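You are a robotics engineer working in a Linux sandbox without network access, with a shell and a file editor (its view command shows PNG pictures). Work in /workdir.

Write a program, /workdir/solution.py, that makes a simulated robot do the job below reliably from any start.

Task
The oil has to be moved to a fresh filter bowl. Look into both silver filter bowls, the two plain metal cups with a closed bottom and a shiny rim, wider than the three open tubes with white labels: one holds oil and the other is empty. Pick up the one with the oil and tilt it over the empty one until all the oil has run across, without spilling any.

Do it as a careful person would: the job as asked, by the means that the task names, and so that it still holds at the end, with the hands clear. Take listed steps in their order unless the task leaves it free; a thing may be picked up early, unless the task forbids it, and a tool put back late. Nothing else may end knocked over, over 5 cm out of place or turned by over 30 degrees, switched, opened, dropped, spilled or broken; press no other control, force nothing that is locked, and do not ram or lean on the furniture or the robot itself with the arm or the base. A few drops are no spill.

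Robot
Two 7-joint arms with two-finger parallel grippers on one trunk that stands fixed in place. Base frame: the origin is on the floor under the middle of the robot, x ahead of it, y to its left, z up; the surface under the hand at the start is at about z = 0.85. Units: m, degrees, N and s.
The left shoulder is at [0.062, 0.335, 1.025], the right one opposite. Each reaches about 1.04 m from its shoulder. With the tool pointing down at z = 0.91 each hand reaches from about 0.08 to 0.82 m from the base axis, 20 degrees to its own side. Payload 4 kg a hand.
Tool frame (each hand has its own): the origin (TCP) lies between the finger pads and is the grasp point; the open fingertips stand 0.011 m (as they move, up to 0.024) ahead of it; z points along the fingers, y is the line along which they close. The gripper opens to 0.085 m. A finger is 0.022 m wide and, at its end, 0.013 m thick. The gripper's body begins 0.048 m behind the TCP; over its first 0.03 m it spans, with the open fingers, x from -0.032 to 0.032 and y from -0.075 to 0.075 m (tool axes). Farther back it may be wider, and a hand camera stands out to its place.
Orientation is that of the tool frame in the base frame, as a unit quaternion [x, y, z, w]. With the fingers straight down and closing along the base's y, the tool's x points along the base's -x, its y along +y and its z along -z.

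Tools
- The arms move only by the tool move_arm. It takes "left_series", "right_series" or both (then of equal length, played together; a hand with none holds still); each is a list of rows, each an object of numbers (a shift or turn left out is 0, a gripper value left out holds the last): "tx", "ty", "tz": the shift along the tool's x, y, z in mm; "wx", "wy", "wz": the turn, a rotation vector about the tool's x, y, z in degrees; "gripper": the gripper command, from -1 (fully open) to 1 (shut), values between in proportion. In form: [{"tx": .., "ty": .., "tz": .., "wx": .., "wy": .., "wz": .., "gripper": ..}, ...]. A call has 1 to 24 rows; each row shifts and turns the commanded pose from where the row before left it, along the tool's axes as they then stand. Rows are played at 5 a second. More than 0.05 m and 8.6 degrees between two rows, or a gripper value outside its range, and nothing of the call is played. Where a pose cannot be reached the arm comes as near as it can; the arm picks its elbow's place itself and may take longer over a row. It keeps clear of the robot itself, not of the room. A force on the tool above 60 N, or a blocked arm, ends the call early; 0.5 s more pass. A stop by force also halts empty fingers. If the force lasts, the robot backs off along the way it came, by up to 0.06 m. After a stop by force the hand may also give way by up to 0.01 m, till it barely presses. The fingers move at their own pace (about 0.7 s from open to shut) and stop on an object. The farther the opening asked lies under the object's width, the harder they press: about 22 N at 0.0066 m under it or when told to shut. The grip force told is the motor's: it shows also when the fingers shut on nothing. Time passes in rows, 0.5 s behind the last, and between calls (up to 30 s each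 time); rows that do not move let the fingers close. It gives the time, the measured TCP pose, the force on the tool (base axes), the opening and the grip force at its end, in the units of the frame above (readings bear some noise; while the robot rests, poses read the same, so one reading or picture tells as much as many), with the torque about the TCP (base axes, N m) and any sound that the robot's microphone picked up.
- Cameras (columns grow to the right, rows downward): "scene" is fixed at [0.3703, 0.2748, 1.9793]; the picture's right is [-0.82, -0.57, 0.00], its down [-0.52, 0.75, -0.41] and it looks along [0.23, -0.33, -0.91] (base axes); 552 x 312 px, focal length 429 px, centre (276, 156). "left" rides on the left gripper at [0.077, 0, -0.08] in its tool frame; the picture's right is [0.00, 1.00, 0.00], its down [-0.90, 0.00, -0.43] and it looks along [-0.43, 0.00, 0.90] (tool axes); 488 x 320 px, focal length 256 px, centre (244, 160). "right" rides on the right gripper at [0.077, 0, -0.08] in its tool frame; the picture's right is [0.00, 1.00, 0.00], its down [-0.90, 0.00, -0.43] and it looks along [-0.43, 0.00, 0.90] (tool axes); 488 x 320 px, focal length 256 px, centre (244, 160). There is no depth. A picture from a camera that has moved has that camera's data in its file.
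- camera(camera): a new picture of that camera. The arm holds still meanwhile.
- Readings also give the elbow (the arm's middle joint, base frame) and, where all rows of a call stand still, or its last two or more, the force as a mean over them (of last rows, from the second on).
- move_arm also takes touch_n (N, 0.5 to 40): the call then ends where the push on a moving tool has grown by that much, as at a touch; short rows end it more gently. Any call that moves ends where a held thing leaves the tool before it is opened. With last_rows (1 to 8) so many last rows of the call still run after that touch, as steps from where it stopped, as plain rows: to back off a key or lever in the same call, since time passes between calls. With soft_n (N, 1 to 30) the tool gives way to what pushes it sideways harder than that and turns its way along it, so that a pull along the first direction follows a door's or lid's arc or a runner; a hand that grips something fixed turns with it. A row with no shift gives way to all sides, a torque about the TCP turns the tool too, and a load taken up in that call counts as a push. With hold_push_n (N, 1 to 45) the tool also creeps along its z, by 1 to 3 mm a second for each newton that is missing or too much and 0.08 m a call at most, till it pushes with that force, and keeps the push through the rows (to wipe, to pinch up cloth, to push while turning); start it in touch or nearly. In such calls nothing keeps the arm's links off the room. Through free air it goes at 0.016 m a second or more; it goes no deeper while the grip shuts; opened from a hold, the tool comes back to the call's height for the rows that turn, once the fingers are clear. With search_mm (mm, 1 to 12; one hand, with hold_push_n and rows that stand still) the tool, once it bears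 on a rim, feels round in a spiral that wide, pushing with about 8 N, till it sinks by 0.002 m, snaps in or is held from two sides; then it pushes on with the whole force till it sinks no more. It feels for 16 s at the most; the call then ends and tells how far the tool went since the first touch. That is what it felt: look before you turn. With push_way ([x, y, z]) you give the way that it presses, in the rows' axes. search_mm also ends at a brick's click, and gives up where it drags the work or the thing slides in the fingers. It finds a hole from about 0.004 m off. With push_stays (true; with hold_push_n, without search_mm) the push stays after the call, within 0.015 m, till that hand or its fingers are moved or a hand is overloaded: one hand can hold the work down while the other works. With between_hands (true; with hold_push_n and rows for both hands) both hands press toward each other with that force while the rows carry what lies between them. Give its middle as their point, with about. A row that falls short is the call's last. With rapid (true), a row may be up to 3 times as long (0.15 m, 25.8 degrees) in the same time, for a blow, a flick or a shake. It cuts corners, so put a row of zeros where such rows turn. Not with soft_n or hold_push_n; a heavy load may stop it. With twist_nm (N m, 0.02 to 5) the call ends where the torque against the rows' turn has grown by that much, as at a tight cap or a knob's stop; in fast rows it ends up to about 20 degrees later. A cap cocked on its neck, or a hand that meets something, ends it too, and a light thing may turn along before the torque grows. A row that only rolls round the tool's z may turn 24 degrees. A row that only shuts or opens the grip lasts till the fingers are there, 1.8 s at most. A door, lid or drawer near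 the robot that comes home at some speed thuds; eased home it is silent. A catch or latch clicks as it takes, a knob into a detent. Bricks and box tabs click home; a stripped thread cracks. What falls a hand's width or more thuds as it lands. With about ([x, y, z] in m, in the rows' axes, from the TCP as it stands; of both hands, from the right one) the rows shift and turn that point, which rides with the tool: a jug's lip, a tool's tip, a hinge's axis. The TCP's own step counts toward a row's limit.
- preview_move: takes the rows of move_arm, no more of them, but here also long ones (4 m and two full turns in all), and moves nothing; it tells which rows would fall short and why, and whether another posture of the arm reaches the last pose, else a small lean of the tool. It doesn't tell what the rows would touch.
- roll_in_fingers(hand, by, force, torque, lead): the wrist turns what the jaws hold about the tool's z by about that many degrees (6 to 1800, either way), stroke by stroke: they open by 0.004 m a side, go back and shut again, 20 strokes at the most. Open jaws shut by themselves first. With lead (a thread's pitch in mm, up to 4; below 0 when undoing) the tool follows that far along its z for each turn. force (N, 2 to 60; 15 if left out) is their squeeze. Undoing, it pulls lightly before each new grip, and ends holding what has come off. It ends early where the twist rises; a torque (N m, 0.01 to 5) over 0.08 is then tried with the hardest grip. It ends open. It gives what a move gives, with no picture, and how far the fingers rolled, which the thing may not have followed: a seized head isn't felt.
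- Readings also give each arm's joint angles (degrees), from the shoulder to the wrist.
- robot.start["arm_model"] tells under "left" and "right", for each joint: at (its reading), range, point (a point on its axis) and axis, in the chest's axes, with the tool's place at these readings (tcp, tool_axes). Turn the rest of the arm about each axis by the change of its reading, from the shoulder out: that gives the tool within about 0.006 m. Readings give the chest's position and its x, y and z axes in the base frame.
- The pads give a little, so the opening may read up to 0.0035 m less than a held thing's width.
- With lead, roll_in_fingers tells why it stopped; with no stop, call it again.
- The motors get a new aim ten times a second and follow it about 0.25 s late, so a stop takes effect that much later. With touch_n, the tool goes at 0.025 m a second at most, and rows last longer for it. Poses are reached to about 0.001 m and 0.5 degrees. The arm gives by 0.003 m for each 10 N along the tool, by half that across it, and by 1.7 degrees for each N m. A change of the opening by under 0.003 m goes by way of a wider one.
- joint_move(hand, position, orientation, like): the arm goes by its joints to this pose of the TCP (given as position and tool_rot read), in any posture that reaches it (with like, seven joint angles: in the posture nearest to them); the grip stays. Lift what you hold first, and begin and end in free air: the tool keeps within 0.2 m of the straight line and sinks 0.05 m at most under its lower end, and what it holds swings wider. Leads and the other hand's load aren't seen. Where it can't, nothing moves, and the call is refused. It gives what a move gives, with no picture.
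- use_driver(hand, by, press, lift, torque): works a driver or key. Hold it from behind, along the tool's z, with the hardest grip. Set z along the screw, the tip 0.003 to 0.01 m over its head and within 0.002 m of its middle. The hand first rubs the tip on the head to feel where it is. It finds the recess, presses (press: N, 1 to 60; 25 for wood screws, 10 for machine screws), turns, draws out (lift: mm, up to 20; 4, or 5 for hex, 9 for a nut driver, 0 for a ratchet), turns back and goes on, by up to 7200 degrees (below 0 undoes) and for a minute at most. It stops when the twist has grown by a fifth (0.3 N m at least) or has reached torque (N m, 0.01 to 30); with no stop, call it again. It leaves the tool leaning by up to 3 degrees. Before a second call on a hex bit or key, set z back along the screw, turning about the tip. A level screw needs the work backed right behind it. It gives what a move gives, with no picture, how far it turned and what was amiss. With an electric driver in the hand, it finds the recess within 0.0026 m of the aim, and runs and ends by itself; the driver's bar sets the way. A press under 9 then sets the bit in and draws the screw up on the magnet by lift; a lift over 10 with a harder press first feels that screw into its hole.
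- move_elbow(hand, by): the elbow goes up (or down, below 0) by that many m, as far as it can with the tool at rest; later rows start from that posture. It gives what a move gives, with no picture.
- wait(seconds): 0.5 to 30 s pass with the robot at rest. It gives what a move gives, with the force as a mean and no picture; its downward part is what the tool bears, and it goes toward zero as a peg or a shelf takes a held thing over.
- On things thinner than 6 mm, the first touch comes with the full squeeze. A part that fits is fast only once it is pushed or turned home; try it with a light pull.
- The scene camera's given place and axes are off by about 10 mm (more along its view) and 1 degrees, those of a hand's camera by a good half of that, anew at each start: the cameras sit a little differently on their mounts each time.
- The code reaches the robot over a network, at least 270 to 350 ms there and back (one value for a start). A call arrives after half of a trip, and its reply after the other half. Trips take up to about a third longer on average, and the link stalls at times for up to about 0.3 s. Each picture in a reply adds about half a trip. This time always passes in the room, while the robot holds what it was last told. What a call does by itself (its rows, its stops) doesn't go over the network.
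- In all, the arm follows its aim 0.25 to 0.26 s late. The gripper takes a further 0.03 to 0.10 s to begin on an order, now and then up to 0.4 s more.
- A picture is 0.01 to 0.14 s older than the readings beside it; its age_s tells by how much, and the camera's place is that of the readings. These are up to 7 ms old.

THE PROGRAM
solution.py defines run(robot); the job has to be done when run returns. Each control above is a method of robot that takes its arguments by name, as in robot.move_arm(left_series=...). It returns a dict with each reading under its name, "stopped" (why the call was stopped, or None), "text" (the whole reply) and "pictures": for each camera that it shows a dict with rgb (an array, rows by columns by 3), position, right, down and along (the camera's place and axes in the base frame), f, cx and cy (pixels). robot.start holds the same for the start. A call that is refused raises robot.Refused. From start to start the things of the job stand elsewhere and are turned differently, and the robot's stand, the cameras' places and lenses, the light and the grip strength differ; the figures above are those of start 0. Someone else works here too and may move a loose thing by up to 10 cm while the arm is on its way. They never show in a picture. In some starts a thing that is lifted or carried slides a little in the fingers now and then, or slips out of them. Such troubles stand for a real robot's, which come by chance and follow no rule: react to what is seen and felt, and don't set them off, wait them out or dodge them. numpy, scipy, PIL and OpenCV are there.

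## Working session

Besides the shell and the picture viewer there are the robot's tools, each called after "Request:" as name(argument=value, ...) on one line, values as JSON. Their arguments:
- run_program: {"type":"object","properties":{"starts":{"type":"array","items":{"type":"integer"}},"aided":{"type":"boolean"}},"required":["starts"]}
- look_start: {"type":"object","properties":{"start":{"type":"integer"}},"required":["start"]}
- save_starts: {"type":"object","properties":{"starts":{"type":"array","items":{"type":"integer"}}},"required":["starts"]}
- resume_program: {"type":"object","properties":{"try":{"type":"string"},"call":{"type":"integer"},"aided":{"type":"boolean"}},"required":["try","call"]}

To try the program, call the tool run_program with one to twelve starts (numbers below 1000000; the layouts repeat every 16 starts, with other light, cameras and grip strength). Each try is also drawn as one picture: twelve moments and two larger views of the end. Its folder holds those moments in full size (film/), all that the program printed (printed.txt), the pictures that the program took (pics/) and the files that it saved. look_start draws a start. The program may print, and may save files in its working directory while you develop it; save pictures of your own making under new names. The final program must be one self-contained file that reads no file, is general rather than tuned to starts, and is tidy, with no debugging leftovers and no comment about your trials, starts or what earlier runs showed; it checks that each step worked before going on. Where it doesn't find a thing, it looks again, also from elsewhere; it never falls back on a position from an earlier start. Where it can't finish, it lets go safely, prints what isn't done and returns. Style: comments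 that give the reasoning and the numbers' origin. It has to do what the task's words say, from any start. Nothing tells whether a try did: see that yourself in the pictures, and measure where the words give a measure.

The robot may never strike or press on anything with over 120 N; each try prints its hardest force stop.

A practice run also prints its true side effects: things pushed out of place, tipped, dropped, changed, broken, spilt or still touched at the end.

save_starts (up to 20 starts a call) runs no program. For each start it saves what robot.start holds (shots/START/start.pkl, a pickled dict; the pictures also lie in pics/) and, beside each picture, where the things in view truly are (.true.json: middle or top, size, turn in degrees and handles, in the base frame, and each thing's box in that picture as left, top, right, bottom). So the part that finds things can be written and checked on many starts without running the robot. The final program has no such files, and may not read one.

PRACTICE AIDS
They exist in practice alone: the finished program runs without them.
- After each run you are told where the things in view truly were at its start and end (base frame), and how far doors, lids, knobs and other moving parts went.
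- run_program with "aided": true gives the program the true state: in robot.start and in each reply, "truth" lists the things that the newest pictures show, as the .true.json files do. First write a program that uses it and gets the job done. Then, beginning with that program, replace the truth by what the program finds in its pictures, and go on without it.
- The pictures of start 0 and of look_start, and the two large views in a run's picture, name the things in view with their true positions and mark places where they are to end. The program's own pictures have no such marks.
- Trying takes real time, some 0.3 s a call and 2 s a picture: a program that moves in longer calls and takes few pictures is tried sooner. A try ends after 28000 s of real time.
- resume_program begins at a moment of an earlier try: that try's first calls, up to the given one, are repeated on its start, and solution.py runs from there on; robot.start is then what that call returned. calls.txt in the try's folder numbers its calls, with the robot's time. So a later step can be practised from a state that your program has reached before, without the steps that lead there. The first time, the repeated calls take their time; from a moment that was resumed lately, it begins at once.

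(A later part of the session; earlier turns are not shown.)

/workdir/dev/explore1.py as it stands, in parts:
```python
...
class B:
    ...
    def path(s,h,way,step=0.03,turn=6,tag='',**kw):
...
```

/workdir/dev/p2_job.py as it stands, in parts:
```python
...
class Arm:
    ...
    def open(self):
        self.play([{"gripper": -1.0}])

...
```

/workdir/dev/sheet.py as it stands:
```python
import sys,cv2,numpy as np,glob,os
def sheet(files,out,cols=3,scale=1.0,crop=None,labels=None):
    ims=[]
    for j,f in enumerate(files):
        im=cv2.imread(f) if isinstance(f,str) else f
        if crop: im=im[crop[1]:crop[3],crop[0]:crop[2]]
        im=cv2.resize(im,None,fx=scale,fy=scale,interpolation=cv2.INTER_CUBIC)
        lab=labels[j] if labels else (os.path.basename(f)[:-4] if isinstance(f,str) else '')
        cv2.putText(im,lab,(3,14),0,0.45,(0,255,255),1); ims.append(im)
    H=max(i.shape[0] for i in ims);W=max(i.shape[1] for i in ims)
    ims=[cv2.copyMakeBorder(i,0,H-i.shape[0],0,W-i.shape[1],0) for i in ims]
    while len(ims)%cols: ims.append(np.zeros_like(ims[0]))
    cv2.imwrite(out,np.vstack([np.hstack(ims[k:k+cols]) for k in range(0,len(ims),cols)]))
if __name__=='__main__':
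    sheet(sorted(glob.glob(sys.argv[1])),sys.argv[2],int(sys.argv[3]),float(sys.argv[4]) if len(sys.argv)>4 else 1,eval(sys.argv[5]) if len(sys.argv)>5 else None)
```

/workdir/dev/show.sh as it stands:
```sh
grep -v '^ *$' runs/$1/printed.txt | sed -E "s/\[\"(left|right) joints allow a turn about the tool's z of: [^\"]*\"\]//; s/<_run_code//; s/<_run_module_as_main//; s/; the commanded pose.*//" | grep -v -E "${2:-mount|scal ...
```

Request:
run_program(starts=[4,14,0,2,3,5,6,7,8,9,10,11], aided=true)

```text
start 4: the program ran to its end; ended at 246 s after 107 calls; force stops 0; side effects: none; picture: runs/009_start4/film.png
truly, at the start (base frame, m): filter bowl middle [0.629, -0.073, 0.91], turned 138.0 degrees; filter bowl middle [0.559, -0.365, 0.91], turned -64.0 degrees
truly, at the end (base frame, m): filter bowl middle [0.647, -0.088, 0.91], turned 148.0 degrees; filter bowl middle [0.559, -0.365, 0.91], turned -64.0 degrees
truly, parts that move: tare key slides from 0 (shut) to 2 (open) mm: -0 at the start, -0 to -0 on the way, -0 at the end

start 14: the program ran to its end; ended at 188 s after 76 calls; force stops 0; side effects: none; picture: runs/009_start14/film.png
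truly, at the start (base frame, m): filter bowl middle [0.996, 0.057, 0.91], turned -44.0 degrees; filter bowl middle [0.564, -0.192, 0.91], turned 155.0 degrees
truly, at the end (base frame, m): filter bowl middle [0.997, 0.058, 0.91], turned -42.0 degrees; filter bowl middle [0.564, -0.192, 0.91], turned 155.0 degrees; metal sleeve middle [0.64, -0.477, 0.905], turned -123.0 degrees; sponge middle [1.013, -0.104, 0.866]
truly, parts that move: tare key slides from 0 (shut) to 2 (open) mm: -0 at the start, -0 to -0 on the way, -0 at the end; ultrasonic bath power button slides from 0 (shut) to 2 (open) mm: -0 at the start, -0 to -0 on the way, -0 at the end; ultrasonic bath timer knob turns from 0 (shut) to 270 (open) degrees: 0 at the start, 0 to 0 on the way, 0 at the end

start 0: the program ran to its end; ended at 188 s after 74 calls; force stops 0; side effects: none; picture: runs/009_start0/film.png
truly, at the start (base frame, m): filter bowl middle [0.909, 0.235, 0.91], turned 160.0 degrees; filter bowl middle [0.506, -0.147, 0.91], turned -90.0 degrees
truly, at the end (base frame, m): filter bowl middle [0.911, 0.234, 0.91], turned 159.0 degrees; filter bowl middle [0.506, -0.147, 0.91], turned -90.0 degrees; metal sleeve middle [0.534, -0.442, 0.905], turned -123.0 degrees; filter housing middle [0.721, -0.346, 0.995], turned -131.0 degrees
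truly, parts that move: sander trigger turns from 0 (shut) to 6 (open) degrees: -0 at the start, -0 to -0 on the way, -0 at the end; ultrasonic bath power button slides from 0 (shut) to 2 (open) mm: -0 at the start, -0 to -0 on the way, -0 at the end; ultrasonic bath timer knob turns from 0 (shut) to 270 (open) degrees: 0 at the start, 0 to 0 on the way, 0 at the end; tare key slides from 0 (shut) to 2 (open) mm: -0 at the start, -0 to -0 on the way, -0 at the end

start 2: the program ran to its end; ended at 181 s after 75 calls; force stops 0; side effects: none; picture: runs/009_start2/film.png
truly, at the start (base frame, m): filter bowl middle [0.916, 0.249, 0.91], turned 113.0 degrees; filter bowl middle [0.528, -0.11, 0.91], turned -115.0 degrees
truly, at the end (base frame, m): filter bowl middle [0.915, 0.25, 0.91], turned 114.0 degrees; filter bowl middle [0.528, -0.11, 0.91], turned -115.0 degrees
truly, parts that move: tare key slides from 0 (shut) to 2 (open) mm: -0 at the start, -0 to -0 on the way, -0 at the end

start 3: the program ran to its end; ended at 248 s after 102 calls; force stops 0; side effects: none; picture: runs/009_start3/film.png
truly, at the start (base frame, m): filter bowl middle [0.808, -0.035, 0.91], turned 4.0 degrees; filter bowl middle [0.478, -0.223, 0.91], turned -175.0 degrees
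truly, at the end (base frame, m): filter bowl middle [0.807, -0.037, 0.91], turned -1.0 degrees; filter bowl middle [0.478, -0.223, 0.91], turned -175.0 degrees; sponge middle [0.904, -0.098, 0.866]; nut middle [1.026, -0.05, 0.868], turned -95.0 degrees; filter housing middle [0.721, -0.417, 0.995], turned -131.0 degrees
truly, parts that move: tare key slides from 0 (shut) to 2 (open) mm: -0 at the start, -0 to -0 on the way, -0 at the end

start 5: the program ran to its end; ended at 178 s after 69 calls; force stops 0; side effects: none; picture: runs/009_start5/film.png
truly, at the start (base frame, m): filter bowl middle [0.924, 0.091, 0.91], turned -133.0 degrees; filter bowl middle [0.775, 0.0, 0.91], turned 26.0 degrees
truly, at the end (base frame, m): filter bowl middle [0.925, 0.093, 0.91], turned -131.0 degrees; filter bowl middle [0.775, 0.0, 0.91], turned 26.0 degrees; sponge middle [0.977, -0.029, 0.866]; metal sleeve middle [0.583, -0.548, 0.905], turned -133.0 degrees; scouring pad middle [0.453, -0.601, 0.855]; nut middle [1.098, 0.019, 0.868], turned -95.0 degrees; metal sleeve middle [0.605, -0.442, 0.905], turned -123.0 degrees; nut middle [1.125, 0.046, 0.868], turned -135.0 degrees; steel parts dish middle [1.118, 0.028, 0.871], turned -135.0 degrees; nut middle [1.126, 0.019, 0.868], turned -115.0 degrees
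truly, parts that move: tare key slides from 0 (shut) to 2 (open) mm: -0 at the start, -0 to -0 on the way, -0 at the end; ultrasonic bath power button slides from 0 (shut) to 2 (open) mm: -0 at the start, -0 to -0 on the way, -0 at the end

start 6: the program ran to its end; ended at 554 s after 231 calls; force stops 0; side effects: housing was pushed out of place; picture: runs/009_start6/film.png
truly, at the start (base frame, m): filter bowl middle [0.924, 0.098, 0.91], turned 1.0 degrees; filter bowl middle [0.688, 0.006, 0.91], turned 104.0 degrees
truly, at the end (base frame, m): filter bowl middle [0.925, 0.099, 0.91], turned 51.0 degrees; filter bowl middle [0.688, 0.006, 0.91], turned 104.0 degrees; sponge middle [0.977, -0.07, 0.866]; nut middle [1.098, -0.022, 0.868], turned -95.0 degrees
truly, parts that move: tare key slides from 0 (shut) to 2 (open) mm: -0 at the start, -0 to -0 on the way, -0 at the end; ultrasonic bath power button slides from 0 (shut) to 2 (open) mm: -0 at the start, -0 to -0 on the way, -0 at the end

start 7: the program ran to its end; ended at 171 s after 69 calls; force stops 0; side effects: none; picture: runs/009_start7/film.png
truly, at the start (base frame, m): filter bowl middle [0.856, 0.229, 0.91], turned -134.0 degrees; filter bowl middle [0.786, -0.084, 0.91], turned -11.0 degrees
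truly, at the end (base frame, m): filter bowl middle [0.855, 0.229, 0.91], turned -135.0 degrees; filter bowl middle [0.786, -0.084, 0.91], turned -11.0 degrees; filter housing middle [0.757, -0.382, 0.995], turned -131.0 degrees; sponge middle [0.933, -0.056, 0.866]
truly, parts that move: tare key slides from 0 (shut) to 2 (open) mm: -0 at the start, -0 to -0 on the way, -0 at the end

start 8: the program ran to its end; ended at 169 s after 69 calls; force stops 0; side effects: none; picture: runs/009_start8/film.png
truly, at the start (base frame, m): filter bowl middle [0.781, 0.098, 0.91], turned 35.0 degrees; filter bowl middle [0.559, -0.072, 0.91], turned -53.0 degrees
truly, at the end (base frame, m): filter bowl middle [0.781, 0.1, 0.91], turned 35.0 degrees; filter bowl middle [0.559, -0.072, 0.91], turned -53.0 degrees; sponge middle [0.912, -0.035, 0.866]
truly, parts that move: tare key slides from 0 (shut) to 2 (open) mm: -0 at the start, -0 to -0 on the way, -0 at the end

start 9: the program ran to its end; ended at 225 s after 94 calls; force stops 0; side effects: none; picture: runs/009_start9/film.png
truly, at the start (base frame, m): filter bowl middle [0.918, 0.182, 0.91], turned -31.0 degrees; filter bowl middle [0.57, -0.116, 0.91], turned 22.0 degrees
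truly, at the end (base frame, m): filter bowl middle [0.851, 0.097, 0.91], turned -50.0 degrees; filter bowl middle [0.57, -0.116, 0.91], turned 22.0 degrees; sponge middle [0.917, -0.04, 0.866]; nut middle [1.039, 0.008, 0.868], turned -95.0 degrees; filter housing middle [0.757, -0.382, 0.995], turned -131.0 degrees
truly, parts that move: tare key slides from 0 (shut) to 2 (open) mm: -0 at the start, -0 to -0 on the way, -0 at the end

start 10: the program ran to its end; ended at 171 s after 72 calls; force stops 0; side effects: none; picture: runs/009_start10/film.png
truly, at the start (base frame, m): filter bowl middle [0.795, 0.212, 0.91], turned 35.0 degrees; filter bowl middle [0.536, -0.042, 0.91], turned -134.0 degrees
truly, at the end (base frame, m): filter bowl middle [0.795, 0.212, 0.91], turned 36.0 degrees; filter bowl middle [0.536, -0.042, 0.91], turned -134.0 degrees; sponge middle [0.856, 0.021, 0.866]
truly, parts that move: sander trigger turns from 0 (shut) to 6 (open) degrees: -0 at the start, -0 to -0 on the way, -0 at the end; clamp switch turns from -40 (shut) to 40 (open) degrees: -40 at the start, -40 to -40 on the way, -40 at the end; tare key slides from 0 (shut) to 2 (open) mm: -0 at the start, -0 to -0 on the way, -0 at the end

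start 11: the program ran to its end; ended at 171 s after 69 calls; force stops 0; side effects: none; picture: runs/009_start11/film.png
truly, at the start (base frame, m): filter bowl middle [0.951, 0.241, 0.91], turned -146.0 degrees; filter bowl middle [0.668, -0.018, 0.91], turned -39.0 degrees
truly, at the end (base frame, m): filter bowl middle [0.948, 0.244, 0.91], turned -136.0 degrees; filter bowl middle [0.668, -0.018, 0.91], turned -39.0 degrees; filter housing middle [0.721, -0.346, 0.995], turned -131.0 degrees
truly, parts that move: ultrasonic bath power button slides from 0 (shut) to 2 (open) mm: -0 at the start, -0 to -0 on the way, -0 at the end; ultrasonic bath timer knob turns from 0 (shut) to 270 (open) degrees: 0 at the start, 0 to 0 on the way, 0 at the end; tare key slides from 0 (shut) to 2 (open) mm: -0 at the start, -0 to -0 on the way, -0 at the end
```

```bash
cd /workdir; for s in 4 14 0 2 3 5 6 7 8 9 10 11; do echo "== $s"; grep -E "^(looking|poured|done|not done|Traceback)" runs/009_start$s/printed.txt | cut -c1-200; done; dev/show.sh 009_start6 "mount|scale|rim other|^\[.*cam " | cut -c1-200 | sed -n 1,130p
```

```text
== 4
looking again: the bowl has slid too far in the fingers
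poured 1.8 N of oil
done: the oil is in the fresh bowl, and the emptied bowl is back on the bench
== 14
poured 1.7 N of oil
done: the oil is in the fresh bowl, and the emptied bowl is back on the bench
== 0
poured 1.8 N of oil
done: the oil is in the fresh bowl, and the emptied bowl is back on the bench
== 2
poured 1.7 N of oil
done: the oil is in the fresh bowl, and the emptied bowl is back on the bench
== 3
looking again: the bowl has slid too far in the fingers
poured 1.7 N of oil
done: the oil is in the fresh bowl, and the emptied bowl is back on the bench
== 5
poured 1.8 N of oil
done: the oil is in the fresh bowl, and the emptied bowl is back on the bench
== 6
looking again: the bowl has slid too far in the fingers
looking again: the bowl has slid too far in the fingers
looking again: the bowl has slid too far in the fingers
looking again: the bowl has slid too far in the fingers
looking again: the bowl has slid too far in the fingers
looking again: the bowl has slid too far in the fingers
poured 1.8 N of oil
not done: the bowl has slid too far in the fingers
== 7
poured 1.8 N of oil
done: the oil is in the fresh bowl, and the emptied bowl is back on the bench
== 8
poured 1.7 N of oil
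done: the oil is in the fresh bowl, and the emptied bowl is back on the bench
== 9
looking again: the bowl has slid too far in the fingers
poured 1.7 N of oil
looking again: the bowl has slid too far in the fingers
done: the oil is in the fresh bowl, and the emptied bowl is back on the bench
== 10
poured 1.7 N of oil
done: the oil is in the fresh bowl, and the emptied bowl is back on the bench
== 11
poured 1.6 N of oil
done: the oil is in the fresh bowl, and the emptied bowl is back on the bench
[1] 8.5 park left [0.3735, 0.5529, 1.2598] q[-32, -14, 3, 89, 1, 69, 0] F[-0.3, -0.6, -0.1] w0.085   
[2] 17.6 park right [0.3741, -0.5524, 1.2601] q[10, -18, 28, 90, 18, 72, -16] F[-0.1, 0.5, 0.4] w0.0852   
[4] 23.8 hover<look_into<survey left [0.7588, 0.141, 1.2106] q[-2, 31, -35, 56, 27, 54, -14] F[-0.2, 0.1, 0.1] w0.085   
[5] 25.2 raise_elbow<hover<look_into left [0.7585, 0.1414, 1.2097] q[2, 29, -25, 57, 18, 52, -9] F[-0.1, 0.2, 0.1] w0.085   ['left hand out of reach, approached as far as the arm can: row 1']
     rim err [3.1 2.7 0. ] 0.47 slack 0.006
[7] 28.6 look_into<survey left [0.8606, 0.1194, 1.0611] q[6, 46, -20, 52, 22, 38, -11] F[-0.7, -0.6, -0.3] w0.085   
     rim err [1.7 0.2 0. ] 0.52 slack 0.006
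     oil 0.46
[9] 33.9 hover<look_into<survey right [0.5331, -0.0911, 1.2117] q[33, -1, 6, 93, -1, 42, 2] F[-0.4, -0.5, 0.2] w0.0852   
     rim err [0.2 1.8 0. ] 0.43 slack 0.006
[11] 37.5 look_into<survey right [0.6266, -0.0267, 1.0601] q[30, 20, 4, 97, -6, 18, 6] F[-0.2, -0.1, -0.1] w0.0852   
     rim err [1.  1.1 0. ] 0.51 slack 0.006
     oil 0.0
[13] 42.0 hover<pick_up right [0.5225, -0.0853, 1.2095] q[34, -2, 7, 95, -1, 42, 2] F[0.4, -0.8, 0.3] w0.0852   
[14] 43.4 pick_up left [0.8582, 0.1172, 1.0608] q[7, 46, -19, 53, 22, 38, -11] F[-0.3, -0.4, 1.2] w0.085   
     rim err [0.6 0.8 0. ] 0.46 slack 0.006
     rim err [1.6 0.1 0. ] 0.54 slack 0.006
[17] 47.9 raise_elbow<pick_up left [0.8583, 0.1169, 1.0605] q[11, 45, -8, 53, 10, 37, -5] F[0.5, 0.7, 0.1] w0.085   ['left hand out of reach, approached as far as the arm can: row 1']
[18] 51.4 pick_up left [0.8524, 0.1257, 0.965] q[12, 53, 3, 92, 14, -46, -10] F[0.8, 0.1, -0.3] w0.085   
     rim err [0.7 0.6 0. ] 0.67 slack 0.008
[20] 56.0 pick_up left [0.9216, 0.1006, 0.9045] q[13, 66, 2, 74, 12, -40, -10] F[1.0, -0.2, 0.3] w0.085   
[21] 57.8 shut<pick_up left [0.9214, 0.1001, 0.9046] q[14, 66, 2, 74, 12, -40, -10] F[0.3, -0.3, 0.0] w0.071 [-0.2, 0.12, 0.1]  
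     grip [65.8  0.2 -8.4] 10.5 0.58
[23] 60.8 pick_up left [0.9221, 0.1011, 0.9496] q[12, 61, 1, 74, 15, -36, -12] F[-0.2, 1.2, -4.0] w0.071   
     grip [65.6  0.5 -8. ] 10.5 0.57
     rim err [0.6 0.6 0. ] 0.47 slack 0.006
[26] 66.1 carry<bring_to_target left [0.8505, 0.0969, 0.9498] q[4, 57, -4, 86, 38, -47, -19] F[0.0, -0.1, -4.5] w0.071   
     grip [65.5  0.1 -8.1] 10.5 0.56
     rim err [0.7 0.6 0. ] 0.45 slack 0.006
[29] 71.0 carry<bring_to_target left [0.7791, 0.0937, 0.9503] q[-2, 55, -5, 92, 57, -56, -25] F[0.0, 0.0, -3.8] w0.071   
     grip [72.1  3.5 10.6] -3.4 0.69
looking again: the bowl has slid too far in the fingers
[31] 75.0 carry<carry_aside<recover left [0.8293, 0.0686, 0.9422] q[-2, 68, -9, 79, 52, -65, -20] F[-0.3, 0.9, -4.2] w0.071   
[32] 78.9 set_down<recover left [0.8289, 0.0692, 0.9095] q[-2, 72, -8, 77, 52, -66, -19] F[1.4, -0.5, -1.9] w0.071  stopped in row 15 (left hand): the force on the tool changed by as much as was asked
[33] 80.1 open<let_go<set_down left [0.8294, 0.0693, 0.9101] q[-2, 72, -9, 77, 52, -67, -18] F[-0.1, 0.1, 0.8] w0.0853 [0.02, -0.24, -0.04]  
[34] 85.2 back_off<let_go<set_down left [0.779, 0.126, 1.0589] q[19, 37, 5, 106, 3, -43, -6] F[-0.4, -0.1, 0.5] w0.0853   
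[35] 87.8 park<hover<look_into right [0.3735, -0.5525, 1.26] q[9, -17, 28, 90, 17, 72, -16] F[-0.2, 0.0, 0.2] w0.0852   
[36] 92.1 hover<look_into<survey left [0.519, 0.0955, 1.2092] q[9, -2, -17, 96, -3, 41, 3] F[-0.1, 0.2, -0.5] w0.0853   
[37] 93.2 raise_elbow<hover<look_into left [0.5195, 0.0955, 1.2088] q[9, -2, -17, 95, -3, 41, 3] F[0.0, 0.4, 0.2] w0.0853   ['left hand out of reach, approached as far as the arm can: row 1']
     rim err [3.3 1.  0. ] 0.54 slack 0.006
     rim err [3.4 2.2 0. ] 0.43 slack 0.006
[39] 96.4 look_into<survey left [0.6292, 0.0401, 1.0592] q[18, 20, -12, 97, 13, 19, -11] F[0.4, 0.0, -0.4] w0.0853   
     rim err [ 2.  -0.1  0. ] 0.61 slack 0.006
     rim err [1.7 0.7 0. ] 0.53 slack 0.006
     oil 0.0
[41] 99.7 hover<look_into<survey left [0.6519, 0.1258, 1.2103] q[8, 13, -14, 78, 5, 44, -3] F[0.3, -0.5, 0.3] w0.0853   
     rim err [1.7 1.4 0. ] 0.5 slack 0.006
     rim err [2.7 2.4 0. ] 0.51 slack 0.006
[43] 103.1 look_into<survey left [0.7781, 0.0781, 1.06] q[14, 35, -9, 72, 10, 28, -7] F[-0.6, 0.2, -0.6] w0.0853   
     rim err [ 1.7 -0.   0. ] 0.54 slack 0.006
     oil 0.42
[45] 108.7 hover<pick_up right [0.5231, -0.0847, 1.2091] q[33, -1, 5, 94, -1, 42, 1] F[0.2, 0.5, 0.5] w0.0852   
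[46] 110.2 pick_up left [0.7774, 0.0773, 1.0603] q[14, 35, -9, 72, 11, 28, -7] F[-0.3, -0.3, 0.9] w0.0853   
     rim err [0.5 0.8 0. ] 0.4 slack 0.006
     rim err [0.7 3.3 0. ] 0.41 slack 0.006
     rim err [1.3 0.1 0. ] 0.55 slack 0.006
[49] 117.0 pick_up left [0.8101, 0.1247, 0.9644] q[-6, 64, 2, 64, 85, -70, -53] F[0.5, 0.6, -0.2] w0.0853   
     rim err [ 0.8 -0.4  0. ] 0.65 slack 0.008
[51] 121.3 pick_up left [0.8411, 0.0552, 0.9041] q[0, 73, 0, 54, 83, -64, -53] F[-0.4, -0.1, 0.3] w0.0853   
[52] 123.1 shut<pick_up left [0.8411, 0.0559, 0.9047] q[0, 73, 0, 54, 83, -64, -53] F[0.2, 0.5, -1.2] w0.0715 [-0.21, -0.16, 0.08]  
     grip [65.4  0.1 -9.4] 10.3 0.59
[54] 127.0 pick_up left [0.8417, 0.0555, 0.9497] q[0, 68, 1, 55, 84, -64, -57] F[-0.7, -0.5, -4.5] w0.0715   
     grip [65.5 -0.1 -9.1] 10.7 0.59
     rim err [0.9 1.8 0. ] 0.43 slack 0.006
[57] 132.2 carry<bring_to_target left [0.7794, 0.0932, 0.9507] q[-1, 55, -4, 92, 57, -57, -26] F[-1.0, -0.4, -4.3] w0.0715   
     grip [71.5  1.2  7.1] -3.5 0.58
looking again: the bowl has slid too far in the fingers
[59] 137.1 carry<carry_aside<recover left [0.8416, 0.0561, 0.9414] q[0, 69, -8, 76, 51, -64, -22] F[0.2, 0.2, -3.9] w0.0715   
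[60] 140.9 set_down<recover left [0.8412, 0.0559, 0.9096] q[1, 72, -7, 74, 50, -66, -21] F[-0.5, 0.2, -3.5] w0.0715  stopped in row 15 (left hand): the force on the tool changed by as much as was aske
[61] 142.2 open<let_go<set_down left [0.8412, 0.0559, 0.91] q[1, 72, -7, 74, 50, -66, -21] F[0.3, -0.2, 0.8] w0.0852 [-0.24, -0.04, -0.18]  
[62] 147.3 back_off<let_go<set_down left [0.7913, 0.1121, 1.0592] q[20, 38, 6, 103, 4, -42, -6] F[0.6, 0.8, -0.6] w0.0852   
[63] 149.8 park<hover<look_into right [0.3731, -0.5526, 1.2601] q[10, -18, 28, 90, 18, 72, -16] F[-0.1, 0.5, -0.1] w0.0852   
[64] 154.2 hover<look_into<survey left [0.5218, 0.0947, 1.2115] q[9, -1, -17, 94, -2, 43, 3] F[-0.4, -0.1, 0.4] w0.0852   
[65] 155.4 raise_elbow<hover<look_into left [0.5219, 0.0947, 1.2116] q[9, -1, -17, 94, -2, 43, 3] F[-0.3, 0.2, 0.7] w0.0852   ['left hand out of reach, approached as far as the arm can: row 1']
     rim err [3.6 0.2 0. ] 0.54 slack 0.006
     rim err [2.9 2.5 0. ] 0.41 slack 0.006
[67] 158.5 look_into<survey left [0.6288, 0.0404, 1.06] q[17, 20, -13, 98, 12, 18, -10] F[-0.6, -0.2, -0.4] w0.0852   
     rim err [ 3.2 -1.   0. ] 0.61 slack 0.006
     rim err [2.  0.1 0. ] 0.52 slack 0.006
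     oil 0.0
[69] 161.7 hover<look_into<survey left [0.6632, 0.1176, 1.2113] q[9, 15, -14, 75, 6, 45, -4] F[0.1, -0.4, 0.1] w0.0852   
     rim err [2.  0.7 0. ] 0.49 slack 0.006
     rim err [2.9 2.1 0. ] 0.53 slack 0.006
[71] 165.2 look_into<survey left [0.7905, 0.0687, 1.0594] q[15, 38, -9, 68, 12, 30, -8] F[-0.2, 0.1, 0.2] w0.0852   
     rim err [ 2.2 -0.6  0. ] 0.54 slack 0.006
     oil 0.43
[73] 170.4 hover<pick_up right [0.5246, -0.0845, 1.211] q[33, -1, 5, 94, -1, 42, 1] F[-0.3, 0.0, 0.2] w0.0852   
[74] 171.9 pick_up left [0.7891, 0.067, 1.0598] q[15, 37, -10, 68, 11, 30, -7] F[-0.3, 0.0, 0.1] w0.0852   
     rim err [0.7 0.7 0. ] 0.44 slack 0.006
     rim err [ 1.  -0.6  0. ] 0.42 slack 0.006
     rim err [ 2.1 -0.6  0. ] 0.56 slack 0.006
[77] 178.1 pick_up left [0.8159, 0.1098, 0.965] q[-4, 62, 1, 69, 80, -66, -49] F[-0.1, -0.1, 0.1] w0.0852   
     rim err [ 1.3 -0.8  0. ] 0.65 slack 0.008
[79] 182.4 pick_up left [0.8529, 0.0433, 0.9037] q[2, 72, 0, 58, 77, -59, -50] F[1.0, 0.5, 0.0] w0.0852   
[80] 184.4 shut<pick_up left [0.853, 0.0439, 0.9046] q[2, 71, 0, 58, 77, -59, -50] F[-0.3, 0.5, 2.2] w0.0703 [0.07, 0.2, 1.37]  
     grip [65.4  0.1 -9.8] 10.6 0.59
[82] 188.0 pick_up left [0.8532, 0.0442, 0.9483] q[2, 67, 1, 58, 80, -59, -55] F[-0.4, -1.2, -4.7] w0.0703   
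     grip [ 65.7   0.4 -10.5] 10.8 0.58
     rim err [0.4 1.1 0. ] 0.44 slack 0.006
[85] 193.2 carry<bring_to_target left [0.7805, 0.0919, 0.9493] q[0, 55, -1, 92, 57, -58, -27] F[0.6, -0.5, -4.1] w0.0703   
     grip [71.7  3.6  9. ] -3.7 0.69
looking again: the bowl has slid too far in the fingers
[87] 197.0 carry<carry_aside<recover left [0.8441, 0.0465, 0.9425] q[2, 69, -6, 75, 49, -64, -23] F[-1.0, 0.2, -3.7] w0.0703   
[88] 200.7 set_down<recover left [0.8436, 0.0461, 0.9098] q[2, 73, -6, 73, 50, -65, -21] F[1.4, 0.3, -2.4] w0.0703  stopped in row 14 (left hand): the force on the tool changed by as much as was asked
[89] 202.1 open<let_go<set_down left [0.844, 0.0458, 0.911] q[2, 73, -6, 73, 50, -66, -21] F[0.1, -0.8, 1.2] w0.0851 [-0.14, -0.2, -0.08]  
[90] 207.1 back_off<let_go<set_down left [0.7935, 0.1024, 1.0591] q[21, 38, 6, 102, 4, -40, -7] F[0.2, 0.5, 0.2] w0.0851   
[91] 210.4 park<hover<look_into right [0.3748, -0.5518, 1.2604] q[10, -17, 28, 89, 18, 72, -16] F[0.2, -0.9, 0.7] w0.0852   
[92] 214.7 hover<look_into<survey left [0.5218, 0.0937, 1.2093] q[9, -2, -17, 95, -2, 42, 3] F[-0.5, -0.4, 1.2] w0.0851   
[93] 215.8 raise_elbow<hover<look_into left [0.522, 0.0937, 1.2099] q[9, -2, -17, 95, -2, 42, 3] F[0.3, 0.3, -0.2] w0.0851   ['left hand out of reach, approached as far as the arm can: row 1']
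     rim err [3.5 0.8 0. ] 0.51 slack 0.006
     rim err [3.1 2.4 0. ] 0.43 slack 0.006
[95] 218.8 look_into<survey left [0.6279, 0.041, 1.0604] q[17, 20, -12, 97, 12, 19, -10] F[-0.6, 0.2, 1.2] w0.0851   
     rim err [ 3.  -0.1  0. ] 0.62 slack 0.006
     rim err [1.8 0.7 0. ] 0.53 slack 0.006
     oil 0.0
[97] 222.1 hover<look_into<survey left [0.668, 0.1078, 1.2096] q[10, 16, -14, 74, 6, 45, -4] F[0.0, -0.3, 0.3] w0.0851   
     rim err [2.1 1.6 0. ] 0.48 slack 0.006
     rim err [3.  2.4 0. ] 0.51 slack 0.006
[99] 225.4 look_into<survey left [0.794, 0.0572, 1.0597] q[16, 39, -9, 66, 11, 31, -7] F[-0.4, -0.4, -0.1] w0.0851   
     rim err [ 1.9 -0.3  0. ] 0.54 slack 0.006
     oil 0.43
[101] 231.9 hover<pick_up right [0.5226, -0.0859, 1.2082] q[32, -1, 5, 95, -1, 42, 1] F[-0.3, 0.5, 0.2] w0.0852   
[102] 233.3 pick_up left [0.7919, 0.0564, 1.0609] q[15, 38, -10, 66, 11, 31, -6] F[-0.1, -0.9, -0.4] w0.0851   
     rim err [0.1 1.  0. ] 0.42 slack 0.006
     rim err [1.4 0.2 0. ] 0.38 slack 0.006
     rim err [ 1.9 -0.2  0. ] 0.54 slack 0.006
[105] 239.8 pick_up left [0.8254, 0.1019, 0.9647] q[-4, 66, 2, 59, 86, -70, -57] F[0.2, 0.2, -0.7] w0.0851   
     rim err [ 1.  -0.8  0. ] 0.64 slack 0.008
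[107] 244.3 pick_up left [0.8555, 0.0314, 0.9043] q[2, 76, 2, 47, 83, -64, -58] F[-0.4, -1.0, -0.2] w0.0851   
[108] 246.3 shut<pick_up left [0.8556, 0.0318, 0.9043] q[2, 76, 2, 47, 83, -64, -58] F[0.1, -0.7, 0.0] w0.0709 [-0.26, 0.05, 0.06]  
```

```bash
cd /workdir && cat > dev/lg.py <<'E'
import pickle,numpy as np,sys,cv2
sys.path.insert(0,'/workdir/dev')
from sheet import sheet
def load(run): return pickle.load(open(f'/workdir/runs/{run}/log.pkl','rb'))
def im(L,i): return cv2.cvtColor(L[i][2]['pictures'][L[i][1]['camera']]['rgb'],cv2.COLOR_RGB2BGR)
def moves(L):
    last={}
    for i,(n,k,r,t) in enumerate(L):
        for x in r.get('truth',[]):
            if x['name'] in('filter bowl','metal sleeve','nut') or 'centre' not in x: continue
            c=np.array(x['centre'])
            if x['name'] in last and np.linalg.norm(c-last[x['name']])>0.003: print(i,t,x['name'],last[x['name']],'->',c)
            last[x['name']]=c
E
python3 - <<'E'
import sys; sys.path.insert(0,'/workdir/dev')
from lg import *
for s in (4,14,0,2,3,5,6,7,8,9,10,11):
    print('==',s); moves(load(f'009_start{s}'))
L=load('009_start6')
sheet([im(L,i) for i in (27,30,58,86)],'/workdir/dev/a.png',2,1.4)
E
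```

```text
== 4
== 14
== 0
== 2
== 3
== 5
== 6
191 pick_up filter housing [ 0.792 -0.346  0.995] -> [ 0.854 -0.36   0.995]
193 pick_up filter housing [ 0.854 -0.36   0.995] -> [ 0.858 -0.358  0.995]
== 7
== 8
== 9
== 10
== 11
```

View /workdir/dev/a.png

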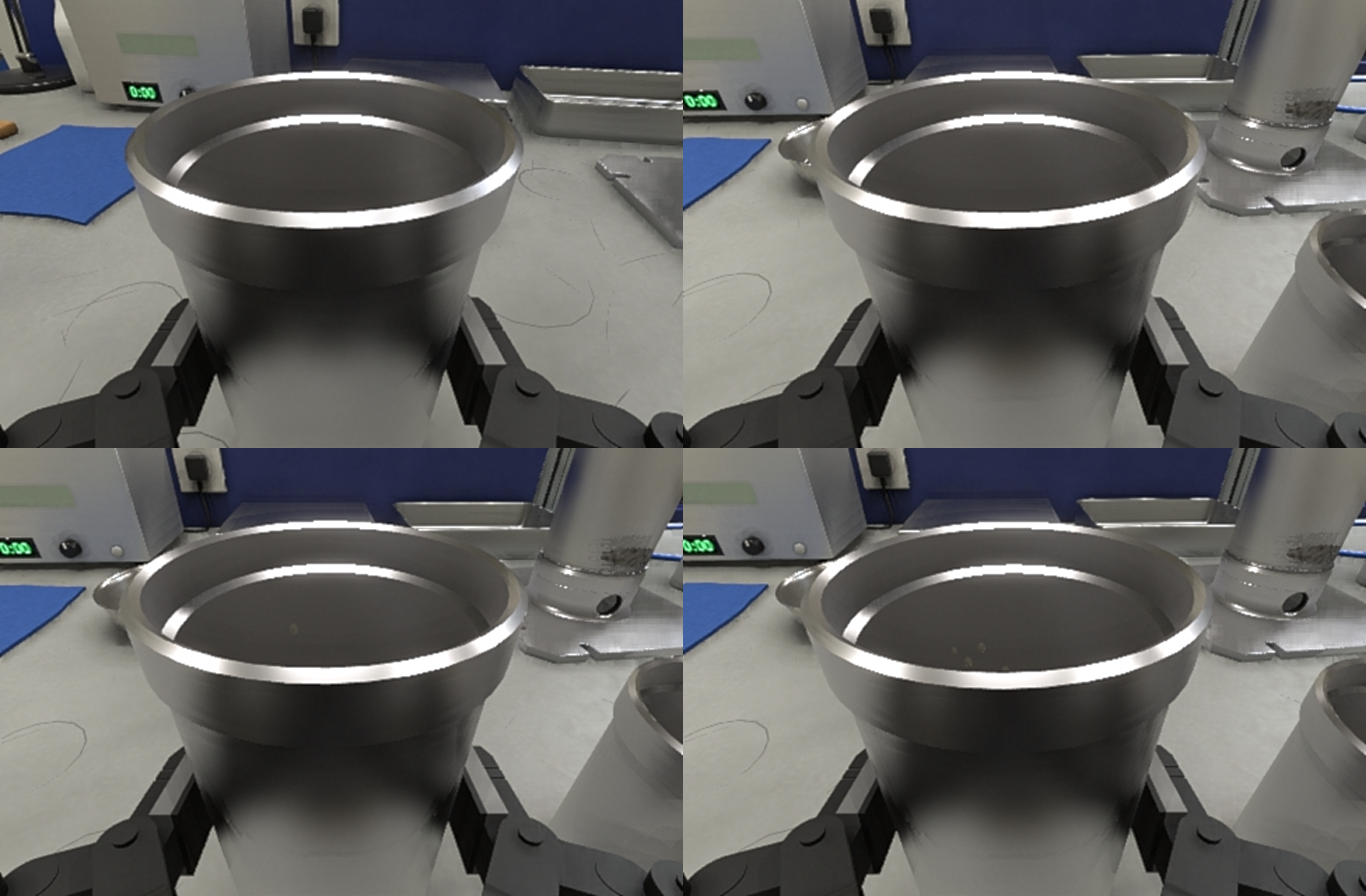

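View /workdir/runs/009_start6/film.png

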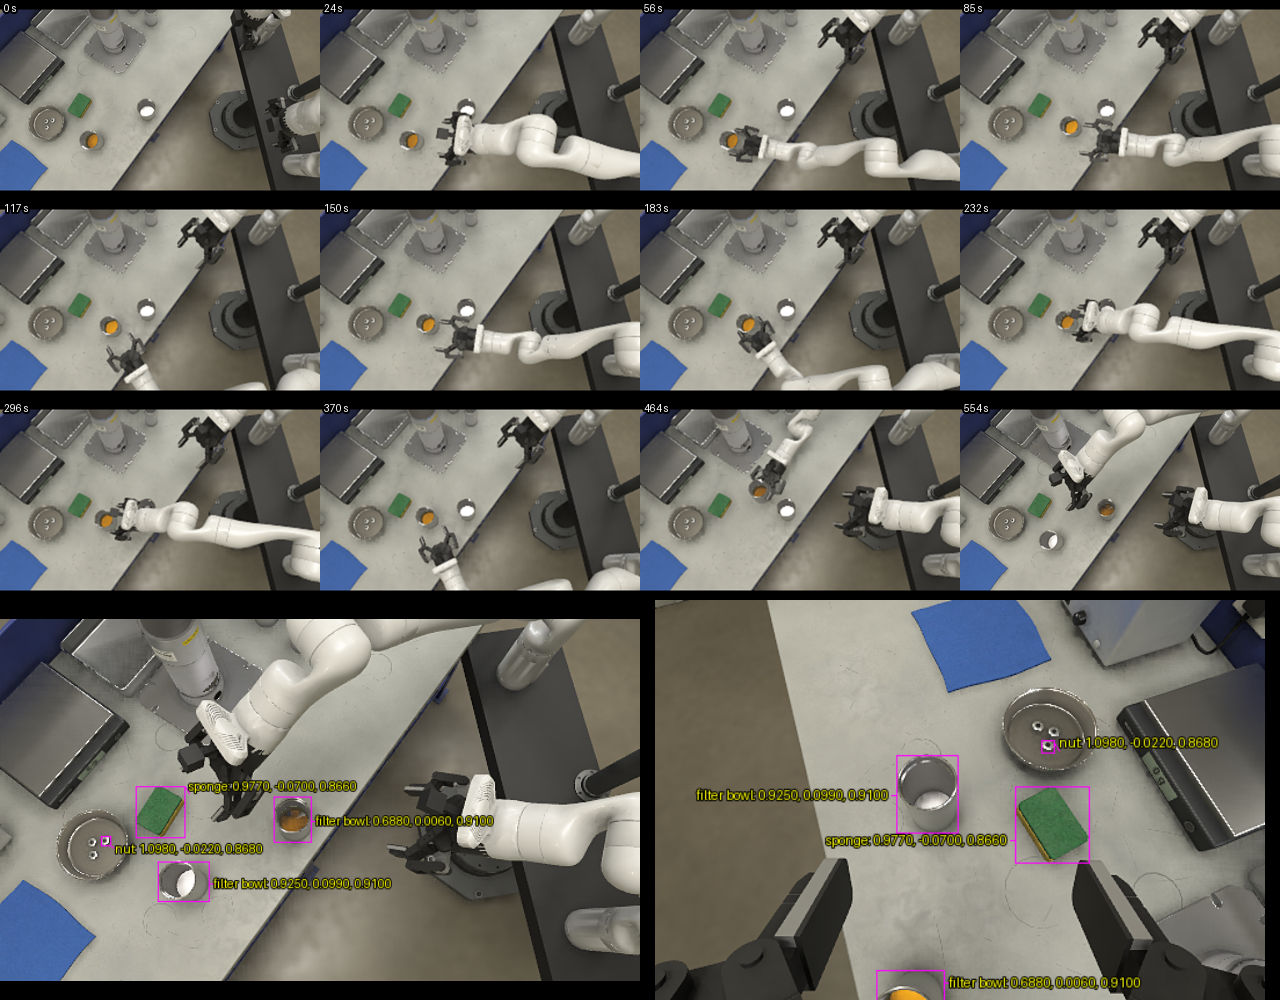

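```bash
cd /workdir && cat > dev/grips.py <<'E'
import sys,glob,os; sys.path.insert(0,'/workdir/dev')
from lg import *
from sol import *
def true_grip(r,h):
    p=np.array(r[h+'_position']);R=Rotation.from_quat(r[h+'_tool_rot']).as_matrix()
    B=[x for x in r['truth'] if x['name']=='filter bowl']
    if not B: return None
    b=min(B,key=lambda x:np.linalg.norm(np.array(x['centre'])-p))
    c=(np.array(b['centre'])-p)@R
    return c,b
if __name__=='__main__':
  for run in sys.argv[1:]:
    L=load(run); out=[]; last=None
    for i,(n,k,r,t) in enumerate(L):
        for h in ('left','right'):
            if r.get(h+'_grasp_force',0)>5 and 'truth' in r:
                g=true_grip(r,h)
                if g is None: continue
                c,b=g
                if t.startswith('shut'): out.append(f"\n   [{i} t{r['time_s']}] {h} shut {np.round(c*1000).astype(int).tolist()} F{r[h+'_grasp_force']}"); last=c
                elif last is not None and np.linalg.norm(c-last)>0.003: out.append(f"[{i} t{r['time_s']} {t[:12]} tilt{b['tilt']}] {np.round(c*1000).astype(int).tolist()}"); last=c
    print(run,*out)
E
python3 dev/grips.py $(ls runs | grep 009); for s in 4 3 9; do dev/show.sh 009_start$s "mount|scale|rim|^\[.*cam " | grep -B4 -A4 "looking" | cut -c1-180; done
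```

```text
009_start0 
   [20 t56.3] left shut [5, 1, 2] F21.3
009_start10 
   [21 t54.7] left shut [5, 0, 1] F43.9
009_start11 
   [20 t55.7] left shut [5, 0, 0] F34.7 [34 t81.7 tilt_to<pour tilt45] [1, 0, -1]
009_start14 
   [21 t58.5] left shut [5, 0, 2] F32.2 [29 t71.8 carry<bring_ tilt1] [-2, 0, 2] [44 t104.0 tilt_to<pour tilt66] [-11, 0, 3] [56 t144.5 tilt_to<tilt tilt0] [-14, -1, 3] [58 t149.3 carry<put_ba tilt1] [-18, 0, 4]
009_start2 
   [21 t56.3] left shut [5, 0, 3] F32.9
009_start3 
   [24 t66.6] left shut [6, 0, 2] F39.6 
   [51 t126.3] left shut [4, -1, 4] F39.5 [82 t204.2 tilt_to<tilt tilt1] [-2, 0, 3]
009_start4 
   [24 t64.0] left shut [5, 0, 0] F23.2 
   [60 t136.9] left shut [4, 0, 1] F22.7
009_start5 
   [24 t70.5] left shut [5, 0, 2] F36.9
009_start6 
   [21 t57.8] left shut [6, 0, 3] F42.6 
   [52 t123.1] left shut [6, 0, 1] F42.3 
   [80 t184.4] left shut [5, 0, 0] F42.3 
   [108 t246.3] left shut [6, 0, 0] F42.8 
   [136 t310.2] left shut [5, 0, 2] F42.4 
   [163 t375.1] left shut [5, 0, 1] F42.5 
   [194 t453.3] right shut [5, 0, 0] F42.1
009_start7 
   [21 t57.3] left shut [6, 0, 4] F24.9
009_start8 
   [21 t57.4] left shut [6, 0, 4] F21.5
009_start9 
   [20 t58.2] left shut [6, 0, 2] F40.0 
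   [45 t110.1] left shut [6, 0, 2] F40.7 [80 t194.7 carry<put_ba tilt2] [3, 0, 1]
[29] 71.2 carry<bring_to_target left [0.6233, -0.16, 0.9404] q[54, 58, 14, 107, -12, -70, -9] F[0.1, -0.2, -3.9] w0.0708   
     grip [76.  -1.1 42.1] 2.5 0.81
[32] 75.9 carry<bring_to_target left [0.5927, -0.2383, 0.9406] q[62, 59, 12, 99, -23, -62, -1] F[-0.5, -0.7, -4.3] w0.0704   
     grip [69.  -0.9 59.6] -0.7 0.68
looking again: the bowl has slid too far in the fingers
[34] 79.1 carry<carry_aside<recover left [0.5573, -0.1886, 0.9466] q[63, 58, 12, 111, -23, -76, -5] F[-1.0, 0.9, -4.6] w0.0704   
[35] 83.2 set_down<recover left [0.5581, -0.1883, 0.9103] q[63, 63, 12, 109, -23, -79, -6] F[0.5, -0.4, -3.7] w0.07  stopped in row 16 (left hand): the force on the tool changed by
[36] 84.4 open<let_go<set_down left [0.558, -0.1883, 0.9107] q[63, 63, 12, 109, -23, -79, -6] F[0.0, -1.0, 0.9] w0.0849 [0.01, -0.17, -0.77]  
[37] 89.0 back_off<let_go<set_down left [0.4956, -0.1447, 1.0605] q[54, 28, 10, 126, 4, -54, -6] F[-0.1, -0.4, 0.7] w0.0849   
[21] 59.9 pick_up left [0.7368, -0.0015, 0.9659] q[35, 49, 14, 107, 4, -54, -12] F[0.1, -0.9, 0.9] w0.085   
[23] 64.7 pick_up left [0.8043, -0.0339, 0.9038] q[33, 61, 12, 90, 2, -50, -12] F[-0.1, 0.7, -0.6] w0.085   
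[24] 66.6 shut<pick_up left [0.8055, -0.0336, 0.9049] q[33, 61, 12, 90, 2, -50, -12] F[0.2, 0.6, 0.5] w0.0712 [0.09, 0.17, 0.05]  
     grip [73.1 -1.4 -0.7] -5.5 0.65
looking again: the bowl has slid too far in the fingers
[26] 69.7 set_down<recover left [0.8053, -0.034, 0.9047] q[33, 62, 12, 90, 2, -52, -12] F[2.2, -0.2, 1.6] w0.0712  stopped in row 3 (left hand): the force on the tool changed by as
[27] 71.1 open<let_go<set_down left [0.8045, -0.034, 0.9036] q[33, 62, 12, 90, 1, -53, -12] F[0.0, 1.3, 0.5] w0.0852 [0.3, -0.38, 0.47]  
[28] 75.3 back_off<let_go<set_down left [0.7384, -0.0012, 1.0604] q[34, 37, 13, 105, 5, -42, -11] F[0.0, -0.7, 0.0] w0.0852   
[29] 76.8 hover<look_into<survey right [0.356, -0.2559, 1.2102] q[29, -33, 5, 114, 11, 55, -12] F[-0.7, 0.2, 0.0] w0.0853   
[22] 62.2 pick_up left [0.9172, 0.1832, 0.9496] q[13, 59, 6, 81, 2, -40, -7] F[0.8, 0.6, -3.5] w0.0703   
     grip [ 63.8   0.1 -10.9] 11.0 0.56
[25] 68.4 carry<bring_to_target left [0.8513, 0.13, 0.9513] q[12, 54, 2, 92, 11, -46, -8] F[0.3, -0.9, -4.6] w0.0703   
     grip [70.4  1.6  1.8] -1.8 0.54
looking again: the bowl has slid too far in the fingers
[27] 73.9 set_down<recover left [0.8611, 0.1265, 0.9085] q[12, 65, 2, 89, 10, -62, -5] F[-0.8, -0.1, -2.3] w0.0701  stopped in row 18 (left hand): the force on the tool changed by 
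[28] 75.2 open<let_go<set_down left [0.8612, 0.1263, 0.9099] q[12, 65, 1, 89, 10, -63, -6] F[-0.3, 0.4, -0.5] w0.0852 [-0.15, -0.08, -0.67]  
[29] 79.7 back_off<let_go<set_down left [0.7904, 0.1505, 1.0592] q[15, 37, 2, 105, 2, -42, -3] F[-0.2, 0.3, -0.6] w0.0852   
[30] 81.2 hover<look_into<survey right [0.3975, -0.1923, 1.2101] q[38, -24, 9, 110, 10, 49, -9] F[1.0, 0.1, 0.6] w0.0852   
--
[78] 191.0 carry<put_back left [0.7495, 0.0362, 0.9488] q[12, 51, -2, 104, 29, -57, -11] F[-0.4, 0.7, -2.3] w0.0709   
     grip [65.4 -0.7 -9.4] 9.9 0.54
[80] 194.7 carry<put_back left [0.8334, 0.1077, 0.9496] q[12, 54, 2, 95, 17, -50, -10] F[0.3, 0.0, -3.1] w0.0702   
     grip [68.  -0.3 -2.4] -3.2 0.5
looking again: the bowl has slid too far in the fingers
[82] 200.0 set_down<recover left [0.8424, 0.1036, 0.9122] q[12, 65, 2, 91, 14, -65, -7] F[0.7, 0.8, -0.3] w0.0702  stopped in row 16 (left hand): the force on the tool changed by a
[83] 201.3 open<let_go<set_down left [0.8425, 0.1036, 0.9124] q[12, 64, 2, 91, 14, -65, -7] F[-0.3, -0.8, 0.0] w0.0851 [-0.11, -0.23, -0.09]  
[84] 206.1 back_off<let_go<set_down left [0.774, 0.1349, 1.0593] q[17, 36, 3, 107, 3, -44, -4] F[0.6, 0.0, 0.5] w0.0851   
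[85] 207.6 hover<look_into<survey right [0.3955, -0.1916, 1.2101] q[39, -25, 8, 111, 11, 49, -10] F[1.1, 1.1, 0.8] w0.0852   
```

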